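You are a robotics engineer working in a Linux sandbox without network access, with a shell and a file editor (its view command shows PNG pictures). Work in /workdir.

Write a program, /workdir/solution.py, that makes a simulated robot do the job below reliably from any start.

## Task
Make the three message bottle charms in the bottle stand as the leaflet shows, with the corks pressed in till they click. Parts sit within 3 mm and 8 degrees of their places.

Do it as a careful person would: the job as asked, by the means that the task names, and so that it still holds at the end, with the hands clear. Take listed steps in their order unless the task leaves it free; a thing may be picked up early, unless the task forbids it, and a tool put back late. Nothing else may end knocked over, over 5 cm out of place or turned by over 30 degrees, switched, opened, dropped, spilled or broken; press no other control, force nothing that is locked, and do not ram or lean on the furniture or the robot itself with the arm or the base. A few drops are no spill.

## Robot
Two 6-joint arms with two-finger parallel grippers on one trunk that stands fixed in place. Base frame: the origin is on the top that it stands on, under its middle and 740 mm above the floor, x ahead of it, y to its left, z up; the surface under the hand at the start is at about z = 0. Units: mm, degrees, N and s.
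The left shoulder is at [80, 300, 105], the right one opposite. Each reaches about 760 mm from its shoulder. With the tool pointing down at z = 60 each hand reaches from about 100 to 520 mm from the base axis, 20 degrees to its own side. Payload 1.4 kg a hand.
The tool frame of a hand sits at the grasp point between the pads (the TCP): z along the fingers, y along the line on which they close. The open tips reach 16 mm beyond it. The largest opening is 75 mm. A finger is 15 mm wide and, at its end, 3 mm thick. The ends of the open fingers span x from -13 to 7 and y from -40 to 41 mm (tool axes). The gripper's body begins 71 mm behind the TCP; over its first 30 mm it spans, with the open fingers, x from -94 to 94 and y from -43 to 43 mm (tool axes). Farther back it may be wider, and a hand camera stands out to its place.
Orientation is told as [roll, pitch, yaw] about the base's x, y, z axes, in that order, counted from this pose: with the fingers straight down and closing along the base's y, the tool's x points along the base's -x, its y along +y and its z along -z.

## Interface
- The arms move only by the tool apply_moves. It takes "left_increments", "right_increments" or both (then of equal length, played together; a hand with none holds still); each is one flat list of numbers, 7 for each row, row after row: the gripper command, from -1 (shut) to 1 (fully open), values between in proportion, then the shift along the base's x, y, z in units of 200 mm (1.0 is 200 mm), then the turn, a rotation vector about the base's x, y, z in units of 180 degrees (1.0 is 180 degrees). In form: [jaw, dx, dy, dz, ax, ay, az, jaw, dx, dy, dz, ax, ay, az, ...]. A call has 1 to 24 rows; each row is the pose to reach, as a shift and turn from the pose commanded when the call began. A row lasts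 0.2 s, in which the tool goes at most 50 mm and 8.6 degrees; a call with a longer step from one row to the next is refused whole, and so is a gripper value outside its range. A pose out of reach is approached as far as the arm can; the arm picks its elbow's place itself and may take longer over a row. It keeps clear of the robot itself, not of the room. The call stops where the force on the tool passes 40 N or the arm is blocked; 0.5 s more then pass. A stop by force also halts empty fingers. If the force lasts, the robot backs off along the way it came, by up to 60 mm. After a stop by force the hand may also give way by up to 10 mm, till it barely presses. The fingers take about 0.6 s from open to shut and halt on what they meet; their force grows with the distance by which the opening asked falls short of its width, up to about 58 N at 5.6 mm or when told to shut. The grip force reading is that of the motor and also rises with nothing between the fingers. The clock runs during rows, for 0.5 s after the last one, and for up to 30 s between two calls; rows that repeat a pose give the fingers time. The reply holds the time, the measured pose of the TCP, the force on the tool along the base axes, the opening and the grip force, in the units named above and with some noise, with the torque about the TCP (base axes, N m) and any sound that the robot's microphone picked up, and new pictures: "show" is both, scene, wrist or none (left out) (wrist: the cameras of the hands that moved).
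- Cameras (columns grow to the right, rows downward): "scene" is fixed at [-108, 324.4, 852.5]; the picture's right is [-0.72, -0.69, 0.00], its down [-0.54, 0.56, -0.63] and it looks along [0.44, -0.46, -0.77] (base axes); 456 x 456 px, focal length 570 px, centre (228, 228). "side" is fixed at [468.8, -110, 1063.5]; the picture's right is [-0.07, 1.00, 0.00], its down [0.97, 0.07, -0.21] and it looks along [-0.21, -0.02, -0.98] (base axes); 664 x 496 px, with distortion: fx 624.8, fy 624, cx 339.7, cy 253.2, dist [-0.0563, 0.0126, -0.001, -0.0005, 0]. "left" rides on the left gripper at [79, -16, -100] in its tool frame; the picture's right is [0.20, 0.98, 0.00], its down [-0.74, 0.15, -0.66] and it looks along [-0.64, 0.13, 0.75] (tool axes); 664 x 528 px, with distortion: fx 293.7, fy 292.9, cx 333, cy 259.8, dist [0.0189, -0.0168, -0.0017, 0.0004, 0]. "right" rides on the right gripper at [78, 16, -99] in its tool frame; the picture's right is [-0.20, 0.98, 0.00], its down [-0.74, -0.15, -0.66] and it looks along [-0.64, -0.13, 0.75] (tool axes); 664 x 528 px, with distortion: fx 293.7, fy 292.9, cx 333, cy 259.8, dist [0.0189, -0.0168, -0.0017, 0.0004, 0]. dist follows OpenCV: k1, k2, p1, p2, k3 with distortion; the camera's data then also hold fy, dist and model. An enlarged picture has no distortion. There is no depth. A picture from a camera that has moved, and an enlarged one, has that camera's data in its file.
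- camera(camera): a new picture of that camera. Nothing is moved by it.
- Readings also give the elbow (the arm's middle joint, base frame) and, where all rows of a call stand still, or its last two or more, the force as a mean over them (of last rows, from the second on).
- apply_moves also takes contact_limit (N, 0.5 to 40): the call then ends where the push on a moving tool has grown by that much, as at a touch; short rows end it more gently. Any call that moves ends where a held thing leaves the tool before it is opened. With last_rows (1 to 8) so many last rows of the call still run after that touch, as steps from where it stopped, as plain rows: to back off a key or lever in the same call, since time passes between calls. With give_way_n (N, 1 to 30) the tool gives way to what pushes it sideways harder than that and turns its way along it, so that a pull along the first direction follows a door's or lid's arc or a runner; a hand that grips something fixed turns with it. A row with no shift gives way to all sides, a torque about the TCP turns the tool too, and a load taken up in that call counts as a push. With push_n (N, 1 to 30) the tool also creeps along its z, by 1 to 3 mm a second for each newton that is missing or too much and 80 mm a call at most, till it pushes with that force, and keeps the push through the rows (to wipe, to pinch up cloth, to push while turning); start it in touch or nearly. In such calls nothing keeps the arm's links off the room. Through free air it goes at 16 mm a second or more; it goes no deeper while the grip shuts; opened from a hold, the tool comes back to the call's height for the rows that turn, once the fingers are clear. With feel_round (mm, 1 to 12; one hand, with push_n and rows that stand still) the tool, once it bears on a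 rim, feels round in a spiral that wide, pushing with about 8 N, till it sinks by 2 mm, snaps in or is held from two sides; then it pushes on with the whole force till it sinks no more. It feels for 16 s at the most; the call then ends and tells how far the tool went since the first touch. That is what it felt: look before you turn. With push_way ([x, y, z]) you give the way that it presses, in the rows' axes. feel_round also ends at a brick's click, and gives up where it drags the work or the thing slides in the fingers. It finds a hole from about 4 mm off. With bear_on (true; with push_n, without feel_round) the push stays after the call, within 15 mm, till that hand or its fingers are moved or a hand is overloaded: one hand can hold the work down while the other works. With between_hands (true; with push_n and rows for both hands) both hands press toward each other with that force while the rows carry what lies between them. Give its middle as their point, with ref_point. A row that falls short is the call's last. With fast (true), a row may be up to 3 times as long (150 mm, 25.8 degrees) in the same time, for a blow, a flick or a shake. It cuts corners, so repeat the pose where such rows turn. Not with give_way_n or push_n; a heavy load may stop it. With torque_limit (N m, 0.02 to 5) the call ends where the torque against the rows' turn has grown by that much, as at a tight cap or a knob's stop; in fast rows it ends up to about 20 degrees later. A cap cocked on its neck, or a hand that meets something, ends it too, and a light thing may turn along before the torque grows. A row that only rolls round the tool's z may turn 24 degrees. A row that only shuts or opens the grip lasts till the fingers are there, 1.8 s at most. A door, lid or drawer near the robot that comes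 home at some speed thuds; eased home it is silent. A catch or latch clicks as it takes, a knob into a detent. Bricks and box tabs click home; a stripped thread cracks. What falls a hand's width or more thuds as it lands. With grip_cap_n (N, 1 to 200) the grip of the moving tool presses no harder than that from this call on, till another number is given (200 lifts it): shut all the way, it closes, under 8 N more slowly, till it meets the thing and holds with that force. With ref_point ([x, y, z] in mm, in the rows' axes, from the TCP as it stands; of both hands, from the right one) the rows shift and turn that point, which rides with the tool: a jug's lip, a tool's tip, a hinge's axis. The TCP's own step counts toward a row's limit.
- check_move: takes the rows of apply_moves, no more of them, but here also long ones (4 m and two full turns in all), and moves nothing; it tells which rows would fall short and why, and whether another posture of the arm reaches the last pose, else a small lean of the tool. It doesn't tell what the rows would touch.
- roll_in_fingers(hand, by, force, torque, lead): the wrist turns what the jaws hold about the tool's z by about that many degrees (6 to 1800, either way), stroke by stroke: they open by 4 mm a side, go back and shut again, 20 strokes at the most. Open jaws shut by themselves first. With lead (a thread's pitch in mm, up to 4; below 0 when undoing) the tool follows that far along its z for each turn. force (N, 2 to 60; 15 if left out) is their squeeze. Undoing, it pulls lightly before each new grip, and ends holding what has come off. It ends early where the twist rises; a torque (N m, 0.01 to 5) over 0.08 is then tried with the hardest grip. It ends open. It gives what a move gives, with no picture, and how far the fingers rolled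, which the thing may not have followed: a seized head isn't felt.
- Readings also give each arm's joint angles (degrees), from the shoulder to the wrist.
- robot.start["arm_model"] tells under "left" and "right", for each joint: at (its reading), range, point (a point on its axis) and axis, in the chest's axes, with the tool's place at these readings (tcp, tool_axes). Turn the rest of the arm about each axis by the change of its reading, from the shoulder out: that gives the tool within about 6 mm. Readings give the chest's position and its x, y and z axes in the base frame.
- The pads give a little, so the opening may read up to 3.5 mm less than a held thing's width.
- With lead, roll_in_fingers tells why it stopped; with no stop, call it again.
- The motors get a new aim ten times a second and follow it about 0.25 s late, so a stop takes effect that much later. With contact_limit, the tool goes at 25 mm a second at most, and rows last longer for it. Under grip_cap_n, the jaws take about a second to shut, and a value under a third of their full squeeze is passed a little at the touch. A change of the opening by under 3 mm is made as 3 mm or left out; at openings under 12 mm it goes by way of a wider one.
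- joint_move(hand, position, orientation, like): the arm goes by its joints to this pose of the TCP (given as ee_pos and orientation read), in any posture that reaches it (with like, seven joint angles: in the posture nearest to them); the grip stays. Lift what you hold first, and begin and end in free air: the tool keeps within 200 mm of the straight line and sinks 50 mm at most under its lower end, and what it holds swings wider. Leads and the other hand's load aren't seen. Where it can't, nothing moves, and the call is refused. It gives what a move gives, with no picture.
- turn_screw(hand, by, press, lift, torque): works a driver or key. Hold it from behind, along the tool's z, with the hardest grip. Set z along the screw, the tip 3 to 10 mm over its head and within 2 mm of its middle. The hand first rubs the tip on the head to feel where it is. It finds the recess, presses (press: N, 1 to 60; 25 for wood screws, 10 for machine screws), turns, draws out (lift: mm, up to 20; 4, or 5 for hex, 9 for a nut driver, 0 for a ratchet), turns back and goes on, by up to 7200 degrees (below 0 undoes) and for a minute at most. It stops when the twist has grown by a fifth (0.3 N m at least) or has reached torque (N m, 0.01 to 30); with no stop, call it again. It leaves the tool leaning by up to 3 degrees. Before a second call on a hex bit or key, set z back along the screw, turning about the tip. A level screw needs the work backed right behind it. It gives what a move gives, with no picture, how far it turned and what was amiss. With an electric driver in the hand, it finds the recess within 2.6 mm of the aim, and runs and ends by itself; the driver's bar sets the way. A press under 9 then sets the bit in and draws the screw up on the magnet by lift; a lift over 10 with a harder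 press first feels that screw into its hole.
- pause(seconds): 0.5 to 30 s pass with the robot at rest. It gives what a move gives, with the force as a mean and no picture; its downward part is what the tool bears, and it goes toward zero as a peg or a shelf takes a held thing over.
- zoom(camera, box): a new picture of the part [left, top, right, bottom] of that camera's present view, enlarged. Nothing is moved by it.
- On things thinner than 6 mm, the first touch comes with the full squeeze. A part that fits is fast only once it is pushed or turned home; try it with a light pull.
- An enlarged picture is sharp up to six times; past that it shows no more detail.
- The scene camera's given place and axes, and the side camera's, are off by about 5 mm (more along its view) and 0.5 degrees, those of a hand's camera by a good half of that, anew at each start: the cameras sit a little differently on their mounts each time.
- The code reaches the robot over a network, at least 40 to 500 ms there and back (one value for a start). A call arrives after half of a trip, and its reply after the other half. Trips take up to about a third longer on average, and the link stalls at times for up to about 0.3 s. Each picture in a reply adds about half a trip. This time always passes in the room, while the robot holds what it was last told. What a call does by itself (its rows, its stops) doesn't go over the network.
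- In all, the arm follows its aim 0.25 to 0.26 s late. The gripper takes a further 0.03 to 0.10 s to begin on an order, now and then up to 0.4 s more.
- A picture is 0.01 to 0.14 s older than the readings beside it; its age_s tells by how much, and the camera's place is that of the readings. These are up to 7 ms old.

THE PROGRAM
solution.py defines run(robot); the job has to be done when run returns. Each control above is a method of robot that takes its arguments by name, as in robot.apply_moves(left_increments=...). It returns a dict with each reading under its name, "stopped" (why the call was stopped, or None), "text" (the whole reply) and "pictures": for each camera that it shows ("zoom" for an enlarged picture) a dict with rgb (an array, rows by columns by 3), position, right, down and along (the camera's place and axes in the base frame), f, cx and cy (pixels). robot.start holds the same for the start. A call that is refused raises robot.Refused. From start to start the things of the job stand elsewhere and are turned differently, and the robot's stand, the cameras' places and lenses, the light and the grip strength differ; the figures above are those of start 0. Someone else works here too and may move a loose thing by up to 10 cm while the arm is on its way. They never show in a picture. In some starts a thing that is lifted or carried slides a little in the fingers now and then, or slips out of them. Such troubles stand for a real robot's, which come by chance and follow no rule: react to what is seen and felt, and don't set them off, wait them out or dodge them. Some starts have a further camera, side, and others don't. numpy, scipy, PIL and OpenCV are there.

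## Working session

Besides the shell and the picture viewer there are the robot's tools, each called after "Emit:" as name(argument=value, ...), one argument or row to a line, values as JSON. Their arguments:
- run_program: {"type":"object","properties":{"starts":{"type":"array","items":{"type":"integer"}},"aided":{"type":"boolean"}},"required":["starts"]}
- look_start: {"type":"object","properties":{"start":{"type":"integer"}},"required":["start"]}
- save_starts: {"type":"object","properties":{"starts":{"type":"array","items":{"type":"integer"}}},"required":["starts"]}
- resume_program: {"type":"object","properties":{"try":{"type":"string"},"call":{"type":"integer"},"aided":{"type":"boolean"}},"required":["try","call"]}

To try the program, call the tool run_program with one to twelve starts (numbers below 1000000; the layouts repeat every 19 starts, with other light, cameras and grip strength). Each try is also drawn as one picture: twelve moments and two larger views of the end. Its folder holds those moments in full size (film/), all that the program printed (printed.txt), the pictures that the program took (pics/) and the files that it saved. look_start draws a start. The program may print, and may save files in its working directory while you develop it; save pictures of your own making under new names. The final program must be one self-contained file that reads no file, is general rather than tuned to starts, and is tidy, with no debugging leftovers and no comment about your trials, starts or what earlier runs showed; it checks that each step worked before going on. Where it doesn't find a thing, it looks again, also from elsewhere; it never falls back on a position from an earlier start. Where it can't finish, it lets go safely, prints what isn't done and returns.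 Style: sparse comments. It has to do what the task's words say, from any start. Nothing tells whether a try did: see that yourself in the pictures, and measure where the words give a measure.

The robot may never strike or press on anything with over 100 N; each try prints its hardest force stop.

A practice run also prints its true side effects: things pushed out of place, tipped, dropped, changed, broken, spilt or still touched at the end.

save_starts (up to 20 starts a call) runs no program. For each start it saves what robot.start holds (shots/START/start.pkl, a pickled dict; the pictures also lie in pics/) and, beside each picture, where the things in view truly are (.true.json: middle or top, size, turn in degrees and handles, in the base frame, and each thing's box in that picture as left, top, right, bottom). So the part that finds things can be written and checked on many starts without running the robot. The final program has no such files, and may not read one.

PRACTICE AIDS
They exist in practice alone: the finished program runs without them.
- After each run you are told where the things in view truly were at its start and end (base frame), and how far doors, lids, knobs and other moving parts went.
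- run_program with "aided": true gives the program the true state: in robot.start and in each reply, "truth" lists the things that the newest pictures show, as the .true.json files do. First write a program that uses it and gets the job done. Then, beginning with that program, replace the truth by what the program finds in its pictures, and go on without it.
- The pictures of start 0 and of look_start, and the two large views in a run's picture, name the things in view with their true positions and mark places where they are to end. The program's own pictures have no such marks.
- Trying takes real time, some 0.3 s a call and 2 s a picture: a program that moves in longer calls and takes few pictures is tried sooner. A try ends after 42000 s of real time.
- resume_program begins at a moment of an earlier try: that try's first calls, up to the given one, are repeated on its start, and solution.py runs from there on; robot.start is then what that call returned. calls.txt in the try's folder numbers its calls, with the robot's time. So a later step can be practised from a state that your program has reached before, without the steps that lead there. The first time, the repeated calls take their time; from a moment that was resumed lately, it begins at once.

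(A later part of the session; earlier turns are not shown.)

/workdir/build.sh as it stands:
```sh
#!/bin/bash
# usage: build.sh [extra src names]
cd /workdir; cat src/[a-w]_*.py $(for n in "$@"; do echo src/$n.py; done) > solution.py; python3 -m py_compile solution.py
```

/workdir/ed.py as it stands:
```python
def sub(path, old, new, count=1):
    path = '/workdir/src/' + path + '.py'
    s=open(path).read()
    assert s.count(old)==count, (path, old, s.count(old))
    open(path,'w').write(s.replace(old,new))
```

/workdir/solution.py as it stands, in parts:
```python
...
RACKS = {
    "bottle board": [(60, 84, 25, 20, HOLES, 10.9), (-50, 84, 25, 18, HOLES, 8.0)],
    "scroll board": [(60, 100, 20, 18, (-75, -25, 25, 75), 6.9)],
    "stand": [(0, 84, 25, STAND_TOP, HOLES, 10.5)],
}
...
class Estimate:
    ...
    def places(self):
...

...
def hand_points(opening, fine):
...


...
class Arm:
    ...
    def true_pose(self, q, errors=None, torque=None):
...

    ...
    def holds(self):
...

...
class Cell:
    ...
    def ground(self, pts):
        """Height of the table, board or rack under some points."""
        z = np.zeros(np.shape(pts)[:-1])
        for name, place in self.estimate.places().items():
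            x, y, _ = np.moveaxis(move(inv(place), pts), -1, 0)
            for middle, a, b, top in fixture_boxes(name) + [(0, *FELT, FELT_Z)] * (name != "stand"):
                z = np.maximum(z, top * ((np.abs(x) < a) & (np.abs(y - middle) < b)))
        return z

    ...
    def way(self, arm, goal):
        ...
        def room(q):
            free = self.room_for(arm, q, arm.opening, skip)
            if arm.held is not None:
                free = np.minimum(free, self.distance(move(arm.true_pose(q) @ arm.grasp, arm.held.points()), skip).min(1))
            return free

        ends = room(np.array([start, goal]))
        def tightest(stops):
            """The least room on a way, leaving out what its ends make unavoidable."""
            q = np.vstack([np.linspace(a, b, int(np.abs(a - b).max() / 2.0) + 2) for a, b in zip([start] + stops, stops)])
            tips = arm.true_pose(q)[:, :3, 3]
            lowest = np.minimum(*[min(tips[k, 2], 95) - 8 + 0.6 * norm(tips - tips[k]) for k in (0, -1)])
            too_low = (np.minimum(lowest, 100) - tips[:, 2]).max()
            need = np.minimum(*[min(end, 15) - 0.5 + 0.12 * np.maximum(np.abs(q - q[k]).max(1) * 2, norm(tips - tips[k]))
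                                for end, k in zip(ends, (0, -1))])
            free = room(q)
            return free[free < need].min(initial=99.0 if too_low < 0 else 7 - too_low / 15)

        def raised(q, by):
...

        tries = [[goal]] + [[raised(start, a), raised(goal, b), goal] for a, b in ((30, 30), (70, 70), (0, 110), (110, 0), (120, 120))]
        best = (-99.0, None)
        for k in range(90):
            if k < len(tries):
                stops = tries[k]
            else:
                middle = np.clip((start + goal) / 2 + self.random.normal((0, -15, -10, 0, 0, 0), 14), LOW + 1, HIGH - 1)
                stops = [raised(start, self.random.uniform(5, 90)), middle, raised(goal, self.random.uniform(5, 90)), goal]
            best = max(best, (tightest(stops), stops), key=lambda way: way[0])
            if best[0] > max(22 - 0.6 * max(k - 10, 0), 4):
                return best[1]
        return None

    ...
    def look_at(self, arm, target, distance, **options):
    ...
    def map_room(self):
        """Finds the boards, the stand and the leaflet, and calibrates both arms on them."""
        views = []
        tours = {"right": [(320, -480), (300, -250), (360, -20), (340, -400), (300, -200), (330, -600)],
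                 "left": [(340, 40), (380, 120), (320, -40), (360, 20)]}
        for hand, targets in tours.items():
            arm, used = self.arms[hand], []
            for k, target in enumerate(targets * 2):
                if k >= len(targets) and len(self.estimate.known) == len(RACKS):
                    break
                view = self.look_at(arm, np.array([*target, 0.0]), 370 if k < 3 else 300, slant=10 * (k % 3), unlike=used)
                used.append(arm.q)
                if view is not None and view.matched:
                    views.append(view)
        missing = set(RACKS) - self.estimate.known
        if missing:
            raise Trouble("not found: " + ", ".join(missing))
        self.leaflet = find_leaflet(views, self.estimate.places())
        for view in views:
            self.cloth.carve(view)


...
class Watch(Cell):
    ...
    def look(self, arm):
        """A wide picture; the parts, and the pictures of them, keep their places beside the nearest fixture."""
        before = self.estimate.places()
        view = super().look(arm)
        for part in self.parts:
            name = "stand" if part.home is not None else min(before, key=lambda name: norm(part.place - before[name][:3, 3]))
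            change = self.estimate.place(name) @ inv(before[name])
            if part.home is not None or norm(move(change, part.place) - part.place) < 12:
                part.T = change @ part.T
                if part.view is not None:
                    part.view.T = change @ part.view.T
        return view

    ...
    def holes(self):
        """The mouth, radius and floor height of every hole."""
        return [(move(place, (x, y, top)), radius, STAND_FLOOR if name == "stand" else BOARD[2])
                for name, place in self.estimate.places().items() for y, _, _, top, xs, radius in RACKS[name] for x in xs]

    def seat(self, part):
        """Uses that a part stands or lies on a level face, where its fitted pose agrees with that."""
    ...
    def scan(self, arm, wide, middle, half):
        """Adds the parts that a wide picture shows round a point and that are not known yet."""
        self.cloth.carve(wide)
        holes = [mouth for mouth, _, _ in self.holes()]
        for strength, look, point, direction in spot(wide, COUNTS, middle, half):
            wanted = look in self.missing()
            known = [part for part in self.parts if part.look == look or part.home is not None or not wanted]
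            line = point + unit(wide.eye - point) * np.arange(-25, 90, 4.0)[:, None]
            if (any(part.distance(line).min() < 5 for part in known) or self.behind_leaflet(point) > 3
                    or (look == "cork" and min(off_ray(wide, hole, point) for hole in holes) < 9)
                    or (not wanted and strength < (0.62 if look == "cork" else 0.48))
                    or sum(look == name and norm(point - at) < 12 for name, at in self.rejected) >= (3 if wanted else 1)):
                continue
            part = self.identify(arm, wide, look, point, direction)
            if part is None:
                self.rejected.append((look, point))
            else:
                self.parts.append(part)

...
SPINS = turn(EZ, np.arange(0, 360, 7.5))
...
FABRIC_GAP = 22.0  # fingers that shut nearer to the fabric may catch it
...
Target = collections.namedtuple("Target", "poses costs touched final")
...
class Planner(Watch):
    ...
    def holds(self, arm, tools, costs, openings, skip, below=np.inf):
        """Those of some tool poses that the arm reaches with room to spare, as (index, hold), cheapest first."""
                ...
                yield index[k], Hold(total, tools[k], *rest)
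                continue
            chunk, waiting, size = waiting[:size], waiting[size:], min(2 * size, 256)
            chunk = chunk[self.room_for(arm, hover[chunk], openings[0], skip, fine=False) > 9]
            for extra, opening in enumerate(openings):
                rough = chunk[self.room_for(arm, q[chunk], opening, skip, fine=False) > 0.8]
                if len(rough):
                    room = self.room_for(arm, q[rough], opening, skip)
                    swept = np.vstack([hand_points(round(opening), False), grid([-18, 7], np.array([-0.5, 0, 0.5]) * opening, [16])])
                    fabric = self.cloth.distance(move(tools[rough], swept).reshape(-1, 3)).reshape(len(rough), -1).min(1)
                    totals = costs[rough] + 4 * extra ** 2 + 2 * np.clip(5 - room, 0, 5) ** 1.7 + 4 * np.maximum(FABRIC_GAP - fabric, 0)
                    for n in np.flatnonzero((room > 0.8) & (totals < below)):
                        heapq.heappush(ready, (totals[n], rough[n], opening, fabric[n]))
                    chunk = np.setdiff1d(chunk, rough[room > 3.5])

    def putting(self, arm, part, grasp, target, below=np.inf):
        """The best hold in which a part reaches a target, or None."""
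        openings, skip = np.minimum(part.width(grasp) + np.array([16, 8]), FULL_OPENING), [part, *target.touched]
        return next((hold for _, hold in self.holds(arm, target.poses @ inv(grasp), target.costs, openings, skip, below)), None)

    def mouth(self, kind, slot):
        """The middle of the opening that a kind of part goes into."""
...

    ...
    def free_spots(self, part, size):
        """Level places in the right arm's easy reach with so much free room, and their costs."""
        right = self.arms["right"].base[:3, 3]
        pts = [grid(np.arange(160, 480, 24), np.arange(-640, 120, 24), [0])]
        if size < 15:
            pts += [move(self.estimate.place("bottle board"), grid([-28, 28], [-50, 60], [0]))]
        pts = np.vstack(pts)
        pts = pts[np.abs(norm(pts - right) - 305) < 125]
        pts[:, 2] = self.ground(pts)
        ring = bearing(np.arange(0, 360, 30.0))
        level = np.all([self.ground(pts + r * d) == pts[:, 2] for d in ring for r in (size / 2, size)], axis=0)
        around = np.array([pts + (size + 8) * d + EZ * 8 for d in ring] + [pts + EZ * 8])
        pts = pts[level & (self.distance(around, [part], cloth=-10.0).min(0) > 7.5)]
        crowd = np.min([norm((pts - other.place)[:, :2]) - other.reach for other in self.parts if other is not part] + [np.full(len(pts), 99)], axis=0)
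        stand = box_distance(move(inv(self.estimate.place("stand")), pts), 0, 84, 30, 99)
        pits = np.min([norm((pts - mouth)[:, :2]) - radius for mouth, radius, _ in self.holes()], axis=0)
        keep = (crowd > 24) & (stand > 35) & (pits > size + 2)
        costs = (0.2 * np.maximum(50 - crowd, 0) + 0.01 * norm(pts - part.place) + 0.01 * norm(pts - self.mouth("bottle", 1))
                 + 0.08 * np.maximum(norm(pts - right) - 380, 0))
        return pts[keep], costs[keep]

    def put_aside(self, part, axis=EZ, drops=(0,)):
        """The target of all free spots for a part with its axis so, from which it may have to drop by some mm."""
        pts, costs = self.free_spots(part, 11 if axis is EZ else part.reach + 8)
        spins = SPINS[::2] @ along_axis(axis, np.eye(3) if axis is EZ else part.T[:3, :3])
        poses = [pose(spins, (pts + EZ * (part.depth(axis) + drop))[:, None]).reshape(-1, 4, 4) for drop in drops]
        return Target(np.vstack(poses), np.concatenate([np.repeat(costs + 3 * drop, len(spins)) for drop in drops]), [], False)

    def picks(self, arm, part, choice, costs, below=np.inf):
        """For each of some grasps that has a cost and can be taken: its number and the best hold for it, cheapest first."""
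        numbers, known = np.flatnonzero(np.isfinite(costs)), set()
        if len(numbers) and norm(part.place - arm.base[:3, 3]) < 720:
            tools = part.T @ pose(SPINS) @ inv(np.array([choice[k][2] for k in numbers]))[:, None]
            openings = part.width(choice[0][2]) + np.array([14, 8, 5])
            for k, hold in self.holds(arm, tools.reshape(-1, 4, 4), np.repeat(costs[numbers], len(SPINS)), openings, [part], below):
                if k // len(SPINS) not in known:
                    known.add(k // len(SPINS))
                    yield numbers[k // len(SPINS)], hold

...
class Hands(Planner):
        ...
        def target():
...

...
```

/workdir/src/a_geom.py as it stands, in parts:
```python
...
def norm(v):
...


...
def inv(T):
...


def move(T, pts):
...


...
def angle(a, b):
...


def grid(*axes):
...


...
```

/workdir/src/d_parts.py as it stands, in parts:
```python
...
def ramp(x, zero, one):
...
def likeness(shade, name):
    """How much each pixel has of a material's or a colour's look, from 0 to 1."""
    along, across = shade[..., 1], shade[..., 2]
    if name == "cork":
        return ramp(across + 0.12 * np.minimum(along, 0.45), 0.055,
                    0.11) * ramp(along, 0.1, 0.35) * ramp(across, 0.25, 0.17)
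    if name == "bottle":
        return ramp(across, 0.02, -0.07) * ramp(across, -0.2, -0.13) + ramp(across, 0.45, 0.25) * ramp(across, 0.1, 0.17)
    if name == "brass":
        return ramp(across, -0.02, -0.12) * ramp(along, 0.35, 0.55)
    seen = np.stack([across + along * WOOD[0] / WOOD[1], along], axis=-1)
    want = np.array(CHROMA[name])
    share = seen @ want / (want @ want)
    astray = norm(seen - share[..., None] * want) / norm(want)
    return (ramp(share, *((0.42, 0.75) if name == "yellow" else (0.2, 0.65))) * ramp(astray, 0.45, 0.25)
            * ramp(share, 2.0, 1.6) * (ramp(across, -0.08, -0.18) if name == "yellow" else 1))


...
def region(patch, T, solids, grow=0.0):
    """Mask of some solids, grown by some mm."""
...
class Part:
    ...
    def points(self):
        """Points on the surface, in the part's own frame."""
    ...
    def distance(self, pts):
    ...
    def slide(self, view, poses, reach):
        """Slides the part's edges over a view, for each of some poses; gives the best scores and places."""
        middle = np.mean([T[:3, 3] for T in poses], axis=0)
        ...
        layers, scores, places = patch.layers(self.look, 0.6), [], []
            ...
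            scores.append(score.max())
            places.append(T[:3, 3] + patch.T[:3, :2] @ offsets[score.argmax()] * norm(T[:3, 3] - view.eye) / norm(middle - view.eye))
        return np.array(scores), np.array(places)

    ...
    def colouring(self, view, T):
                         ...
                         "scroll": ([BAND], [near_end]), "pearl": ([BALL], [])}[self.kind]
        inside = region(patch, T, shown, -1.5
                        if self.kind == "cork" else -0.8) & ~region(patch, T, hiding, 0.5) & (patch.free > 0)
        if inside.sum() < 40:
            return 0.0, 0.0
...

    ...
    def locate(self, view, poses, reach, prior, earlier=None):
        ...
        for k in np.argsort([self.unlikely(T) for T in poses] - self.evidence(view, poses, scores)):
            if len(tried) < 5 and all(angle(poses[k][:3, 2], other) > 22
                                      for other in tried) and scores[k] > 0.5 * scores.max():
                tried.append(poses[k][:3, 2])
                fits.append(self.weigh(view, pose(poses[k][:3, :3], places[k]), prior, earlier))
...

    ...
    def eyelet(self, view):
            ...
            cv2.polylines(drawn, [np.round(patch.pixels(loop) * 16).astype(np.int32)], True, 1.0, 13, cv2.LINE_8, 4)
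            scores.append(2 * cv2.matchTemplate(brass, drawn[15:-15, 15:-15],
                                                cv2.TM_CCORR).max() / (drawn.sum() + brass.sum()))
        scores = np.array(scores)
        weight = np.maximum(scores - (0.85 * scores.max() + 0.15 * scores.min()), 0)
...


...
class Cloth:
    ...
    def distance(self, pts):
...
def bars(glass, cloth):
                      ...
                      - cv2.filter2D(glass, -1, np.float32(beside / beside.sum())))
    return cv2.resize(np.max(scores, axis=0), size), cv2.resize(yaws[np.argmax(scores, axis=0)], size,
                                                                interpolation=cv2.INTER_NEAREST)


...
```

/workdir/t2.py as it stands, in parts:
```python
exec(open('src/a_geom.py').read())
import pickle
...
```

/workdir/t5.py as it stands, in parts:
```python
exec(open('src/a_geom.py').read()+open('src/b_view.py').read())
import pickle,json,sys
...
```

```bash
cd /workdir; sed -n 30,37p src/b_view.py; python3 - <<'E'
from ed import sub
import re
s=open('src/b_view.py').read()
s=re.sub(r'    def rays\(self, uv\):\n.*\n.*\n\n','',s); open('src/b_view.py','w').write(s)
sub('d_parts','''        return ramp(across + 0.12 * np.minimum(along, 0.45), 0.055,
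                    0.11) * ramp(along, 0.1, 0.35) * ramp(across, 0.25, 0.17)
''','''        return (ramp(across + 0.12 * np.minimum(along, 0.45), 0.055, 0.11)
                * ramp(along, 0.1, 0.35) * ramp(across, 0.25, 0.17))
''')
sub('d_parts','''        return ramp(across, 0.02, -0.07) * ramp(across, -0.2, -0.13) + ramp(across, 0.45, 0.25) * ramp(across, 0.1, 0.17)
''','''        return (ramp(across, 0.02, -0.07) * ramp(across, -0.2, -0.13)
                + ramp(across, 0.45, 0.25) * ramp(across, 0.1, 0.17))
''')
sub('d_parts','''            places.append(T[:3, 3] + patch.T[:3, :2] @ offsets[score.argmax()] * norm(T[:3, 3] - view.eye) / norm(middle - view.eye))
''','''            aside = patch.T[:3, :2] @ offsets[score.argmax()]
            places.append(T[:3, 3] + aside * norm(T[:3, 3] - view.eye) / norm(middle - view.eye))
''')
sub('d_parts','''        inside = region(patch, T, shown, -1.5
                        if self.kind == "cork" else -0.8) & ~region(patch, T, hiding, 0.5) & (patch.free > 0)
''','''        margin = -1.5 if self.kind == "cork" else -0.8
        inside = region(patch, T, shown, margin) & ~region(patch, T, hiding, 0.5) & (patch.free > 0)
''')
sub('d_parts','''            if len(tried) < 5 and all(angle(poses[k][:3, 2], other) > 22
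                                      for other in tried) and scores[k] > 0.5 * scores.max():
''','''            distinct = all(angle(poses[k][:3, 2], other) > 22 for other in tried)
            if len(tried) < 5 and distinct and scores[k] > 0.5 * scores.max():
''')
sub('d_parts','''            scores.append(2 * cv2.matchTemplate(brass, drawn[15:-15, 15:-15],
                                                cv2.TM_CCORR).max() / (drawn.sum() + brass.sum()))
''','''            overlap = cv2.matchTemplate(brass, drawn[15:-15, 15:-15], cv2.TM_CCORR).max()
            scores.append(2 * overlap / (drawn.sum() + brass.sum()))
''')
sub('d_parts','''    return cv2.resize(np.max(scores, axis=0), size), cv2.resize(yaws[np.argmax(scores, axis=0)], size,
                                                                interpolation=cv2.INTER_NEAREST)
''','''    return (cv2.resize(np.max(scores, axis=0), size),
            cv2.resize(yaws[np.argmax(scores, axis=0)], size, interpolation=cv2.INTER_NEAREST))
''')
sub('f_cell','''                free = np.minimum(free, self.distance(move(arm.true_pose(q) @ arm.grasp, arm.held.points()),
                                                      skip).min(1))
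''','''                carried = move(arm.true_pose(q) @ arm.grasp, arm.held.points())
                free = np.minimum(free, self.distance(carried, skip).min(1))
''')
sub('f_cell','''            need = np.minimum(*[min(end, 15) - 0.5 + 0.12 * np.maximum(np.abs(q - q[k]).max(1) * 2,
                                                                       norm(tips - tips[k]))
                                for end, k in zip(ends, (0, -1))])
''','''            gone = [np.maximum(np.abs(q - q[k]).max(1) * 2, norm(tips - tips[k])) for k in (0, -1)]
            need = np.minimum(*[min(end, 15) - 0.5 + 0.12 * far for end, far in zip(ends, gone)])
''')
sub('f_cell','''                stops = [raised(start, self.random.uniform(5, 90)), middle, raised(goal, self.random.uniform(5, 90)),
                         goal]
''','''                a, b = self.random.uniform(5, 90, 2)
                stops = [raised(start, a), middle, raised(goal, b), goal]
''')
sub('f_cell','''                view = self.look_at(arm, np.array([*target, 0.0]), 370
                                    if k < 3 else 300, slant=10 * (k % 3), unlike=used)
''','''                distance = 370 if k < 3 else 300
                view = self.look_at(arm, np.array([*target, 0.0]), distance, slant=10 * (k % 3), unlike=used)
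''')
sub('g_sight','''            name = "stand" if part.home is not None else min(before, key=lambda name: norm(part.place - before[name][:3, 3]))
''','''            nearest = min(before, key=lambda name: norm(part.place - before[name][:3, 3]))
            name = nearest if part.home is None else "stand"
''')
sub('g_sight','''                for name, place in self.estimate.places().items() for y, _, _, top, xs, radius in RACKS[name]
                for x in xs]
''','''                for name, place in self.estimate.places().items()
                for y, _, _, top, xs, radius in RACKS[name] for x in xs]
''')
sub('g_sight','''                    or sum(look == name and norm(point - at) < 12
                           for name, at in self.rejected) >= (3 if wanted else 1)):
''','''                    or misses >= (3 if wanted else 1)):
''')
sub('g_sight','''            if (any(part.distance(line).min() < 5 for part in known)''','''            misses = sum(look == name and norm(point - at) < 12 for name, at in self.rejected)
            if (any(part.distance(line).min() < 5 for part in known)''')
sub('h_plan','''                    swept = np.vstack([hand_points(round(opening), False),
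                                       grid([-18, 7], np.array([-0.5, 0, 0.5]) * opening, [16])])
                    fabric = self.cloth.distance(move(tools[rough], swept).reshape(-1, 3)).reshape(len(rough), -1).min(1)
                    totals = costs[rough] + 4 * extra ** 2 + 2 * np.clip(5 - room, 0, 5) ** 1.7 + 4 * np.maximum(FABRIC_GAP - fabric, 0)
''','''                    between = grid([-18, 7], np.array([-0.5, 0, 0.5]) * opening, [16])
                    swept = move(tools[rough], np.vstack([hand_points(round(opening), False), between]))
                    fabric = self.cloth.distance(swept.reshape(-1, 3)).reshape(len(rough), -1).min(1)
                    totals = (costs[rough] + 4 * extra ** 2 + 2 * np.clip(5 - room, 0, 5) ** 1.7
                              + 4 * np.maximum(FABRIC_GAP - fabric, 0))
''')
sub('h_plan','''        return next((hold for _, hold in self.holds(arm, target.poses @ inv(grasp), target.costs, openings, skip,
                                                    below)), None)
''','''        holds = self.holds(arm, target.poses @ inv(grasp), target.costs, openings, skip, below)
        return next((hold for _, hold in holds), None)
''')
sub('h_plan','''        costs = (0.2 * np.maximum(50 - crowd, 0) + 0.01 * norm(pts - part.place)
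                 + 0.01 * norm(pts - self.mouth("bottle", 1))
                 + 0.08''','''        costs = (0.2 * np.maximum(50 - crowd, 0) + 0.01 * norm(pts - part.place)
                 + 0.01 * norm(pts - self.mouth("bottle", 1)) + 0.08''')
sub('h_plan','''        return Target(np.vstack(poses), np.concatenate([np.repeat(costs + 3 * drop, len(spins)) for drop in drops]), [],
                      False)
''','''        costs = [np.repeat(costs + 3 * drop, len(spins)) for drop in drops]
        return Target(np.vstack(poses), np.concatenate(costs), [], False)
''')
sub('h_plan','''            for k, hold in self.holds(arm, tools.reshape(-1, 4, 4), np.repeat(costs[numbers], len(SPINS)), openings,
                                      [part], below):
''','''            costs = np.repeat(costs[numbers], len(SPINS))
            for k, hold in self.holds(arm, tools.reshape(-1, 4, 4), costs, openings, [part], below):
''')
s=open('src/a_geom.py').read()
open('src/a_geom.py','w').write('''"""Makes three message bottle charms in the stand: bottles, then pearls, scrolls and corks.

The hand cameras find the boards, the stand and the parts, and calibrate both arms on them as the work goes on.
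Lengths are in mm, angles in degrees, and poses are 4 x 4 matrices in the base frame.
"""

'''+s)
E
./build.sh; awk 'length>120' solution.py; grep -n "\.rays(" solution.py; grep -n "margin" src/d_parts.py; sed -n 1,120p src/d_parts.py
```

```text
    def pixels(self, pts, T=None):
        X = move(inv(self.T if T is None else T), pts)
        return np.clip(X[..., :2] / np.maximum(X[..., 2:], 1e-3) * self.f + self.c, -2e4, 2e4)

    def rays(self, uv):
        d = (np.asarray(uv, float) - self.c) / self.f
        return unit(np.concatenate([d, np.ones_like(d[..., :1])], axis=-1) @ self.T[:3, :3].T)

300:        margin = -1.5 if self.kind == "cork" else -0.8
301:        inside = region(patch, T, shown, margin) & ~region(patch, T, hiding, 0.5) & (patch.free > 0)


# ---------------------------------------------------------------- parts

# Colours as (log red/green, log green/blue), with the felt taken as neutral.
CHROMA = {"pink": (0.46, -0.11), "yellow": (0.18, 0.95), "teal": (-0.8, 0.01), "blue": (-0.37, -0.5),
          "green": (-0.52, 0.58), "red": (1.08, 0.12), "purple": (0.4, -0.6)}
PEARLS, SCROLLS = ("pink", "yellow", "teal"), ("blue", "green", "red")
WOOD = np.array([0.175, 0.32])
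# How glassy a tint is: glass makes wood and felt a little greener, and the pink fabric paler.
GLASS = ((-0.3, 0.07, 0.15, 0.26, 0.38), (6, -1.4, 1.5, 1.5, -1.2))

# Convex solids of revolution as (z, radius) pairs; z points to the end that belongs on top.
TUBE, BORE, COLLAR = ((-29, 8.3), (-27.5, 9.75), (24, 9.75)), ((-26, 7.5), (24, 7.5)), ((24, 10), (29, 10))
HEAD, SHANK = ((-6, 9.75), (5, 9.75), (6, 8.8)), ((-14, 6.2), (-12, 7.25), (-6, 7.25))
EYELET, EYELET_Z, EYELET_RADIUS = ((6, 1.5), (8, 3.6), (11, 3.6), (13.2, 1.5)), 9.5, 3.0
ROLL, BAND = ((-15, 5.5), (-14.5, 6), (14.5, 6), (15, 5.5)), ((-7, 6.15), (7, 6.15))
BALL = tuple((6.5 * math.sin(a), 6.5 * math.cos(a)) for a in np.linspace(-1.5, 1.5, 17))
SOLIDS = {"bottle": [TUBE, COLLAR], "cork": [HEAD, SHANK, EYELET], "scroll": [ROLL], "pearl": [BALL]}

# Edges to look for: (sort, solid or circle, solids that hide it, spacing, weights of colour, light and any contrast).
EDGES = {
    "bottle": [("outline", BORE, [COLLAR], 3.0, (1.2, 0, 0.15)), ("outline", TUBE, [COLLAR], 4.0, (0.4, 0, 0.8)),
               ("outline", COLLAR, [BORE], 1.5, (0, 0, 1.0)), ("band", (24, 10, -1), [], 1.5, (-0.5, 0, 0.8)),
               ("face", (29, 10.05, 1), [], 1.5, (0, 2.0, 0.3)), ("face", (29, 8.5, 1), [], 1.5, (0, -2.0, 0.3)),
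               ("inner", (24, 8.5, -1), [], 1.5, (0, 0, 1.0))],
    "cork": [("outline", HEAD, [SHANK], 1.2, (1.2, 0, 0.25)), ("outline", SHANK, [HEAD], 1.2, (1.2, 0, 0.25))],
    "scroll": [("sides", BAND, [], 1.0, (1.5, 0, 0)), ("band", (-7, 6.15, -1), [], 1.0, (1.5, 0, 0)),
               ("band", (7, 6.15, 1), [], 1.0, (1.5, 0, 0)), ("outline", ROLL, [BAND], 1.5, (0, 0, 0.8))],
    "pearl": [("outline", BALL, [], 0.6, (1.2, 0, 0.2))],
}
# By how many mm the edges seem to lie outside the true ones, and how much that varies.
BLOOM = {"bottle": (0.05, 0.03), "cork": (0.06, 0.03), "scroll": (0.0, 0.03), "pearl": (-0.1, 0.2)}


def ramp(x, zero, one):
    return np.clip((x - zero) / (one - zero), 0, 1)


def shades(rgb, gains, name):
    """Light, colour along the line from felt to wood, and colour across it; under glare only strong colours count."""
    r, g, b = np.moveaxis(np.log(np.maximum(rgb * gains, 0) + 4), -1, 0)
    across = (r - g - (g - b) * WOOD[0] / WOOD[1]) * (1 if name in CHROMA else ramp(rgb.max(-1), 253, 243))
    return np.stack([b, g - b, across], axis=-1).astype(np.float32)


def likeness(shade, name):
    """How much each pixel has of a material's or a colour's look, from 0 to 1."""
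    along, across = shade[..., 1], shade[..., 2]
    if name == "cork":
        return (ramp(across + 0.12 * np.minimum(along, 0.45), 0.055, 0.11)
                * ramp(along, 0.1, 0.35) * ramp(across, 0.25, 0.17))
    if name == "bottle":
        return (ramp(across, 0.02, -0.07) * ramp(across, -0.2, -0.13)
                + ramp(across, 0.45, 0.25) * ramp(across, 0.1, 0.17))
    if name == "brass":
        return ramp(across, -0.02, -0.12) * ramp(along, 0.35, 0.55)
    seen = np.stack([across + along * WOOD[0] / WOOD[1], along], axis=-1)
    want = np.array(CHROMA[name])
    share = seen @ want / (want @ want)
    astray = norm(seen - share[..., None] * want) / norm(want)
    return (ramp(share, *((0.42, 0.75) if name == "yellow" else (0.2, 0.65))) * ramp(astray, 0.45, 0.25)
            * ramp(share, 2.0, 1.6) * (ramp(across, -0.08, -0.18) if name == "yellow" else 1))


class Patch(View):
    """The part of a view round a point, looked at squarely and at a set number of pixels per mm."""

    def __init__(self, view, point, half, scale):
        away = norm(point - view.eye)
        n = int(half * scale)
        R = Rotation.align_vectors([point - view.eye], [view.T[:3, 2]])[0].as_matrix() @ view.T[:3, :3]
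        self.T, self.scale, self.f = pose(R, view.eye), scale, away * scale
        self.c, self.size = np.array([n, n], float), np.array([2 * n + 1] * 2)
        self.grain = away / view.f
        H = np.array([[view.f, 0, view.c[0]], [0, view.f, view.c[1]], [0, 0, 1]]) @ view.T[:3, :3].T @ R
        H = H @ np.array([[1, 0, -n], [0, 1, -n], [0, 0, self.f]])
        shrink = 0.4 / (self.grain * scale)
        rgb = cv2.GaussianBlur(view.rgb, (0, 0), shrink) if shrink > 0.6 else view.rgb
        flags = dict(dsize=tuple(self.size.tolist()), flags=cv2.INTER_LINEAR | cv2.WARP_INVERSE_MAP)
        self.rgb = cv2.warpPerspective(rgb, H, borderMode=cv2.BORDER_REPLICATE, **flags)
        self.free = cv2.warpPerspective(view.free, H, **flags)
        self.gains = view.gains

    def shade(self, blur, name=None):
        return shades(cv2.GaussianBlur(self.rgb, (0, 0), blur * self.scale), self.gains, name)

    def layers(self, name, blur):
        shade = self.shade(blur, name)
        own = np.interp(shade[..., 2], *GLASS) if name == "bottle" else likeness(shade, name)
        return np.dstack([shade, own]).astype(np.float32)


@functools.lru_cache(None)
def rings(solid, step=7.5):
    return np.vstack([bearing(np.arange(0, 360, step)) * r + EZ * z for z, r in solid])


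def silhouette(view, T, solid):
    """The corners of a solid's outline, in its own frame and in the picture."""
    own = rings(solid)
    uv = view.pixels(move(T, own))
    order = cv2.convexHull(uv.astype(np.float32), returnPoints=False)[:, 0]
    return own[order], uv[order]


def region(patch, T, solids, grow=0.0):
    """Mask of some solids, grown by some mm."""
    mask = np.zeros(patch.size[::-1], np.uint8)
    for solid in solids:
        cv2.fillConvexPoly(mask, np.round(silhouette(patch, T, solid)[1] * 16).astype(np.int32), 1, cv2.LINE_8, 4)
    n = 2 * int(abs(grow) * patch.scale + 0.5) + 1
    return (cv2.dilate if grow > 0 else cv2.erode)(mask, cv2.getStructuringElement(cv2.MORPH_ELLIPSE, (n, n))) > 0


def edge_points(patch, T, sort, shape, spacing):
    """Points on one edge in the part's frame and in the picture, with their outward normals there."""
    if sort in ("outline", "sides"):
        own, uv = (np.vstack([a, a[:1]]) for a in silhouette(patch, T, shape))
        run = np.r_[0, np.cumsum(norm(np.diff(uv, axis=0)))]
```

```bash
cd /workdir; ./build.sh; cp -r src bak/c10d; cp solution.py bak/final1.py; grep -c "" solution.py; grep -n "open(\|pickle\|truth\|DEV" solution.py
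```

```text
2504
```

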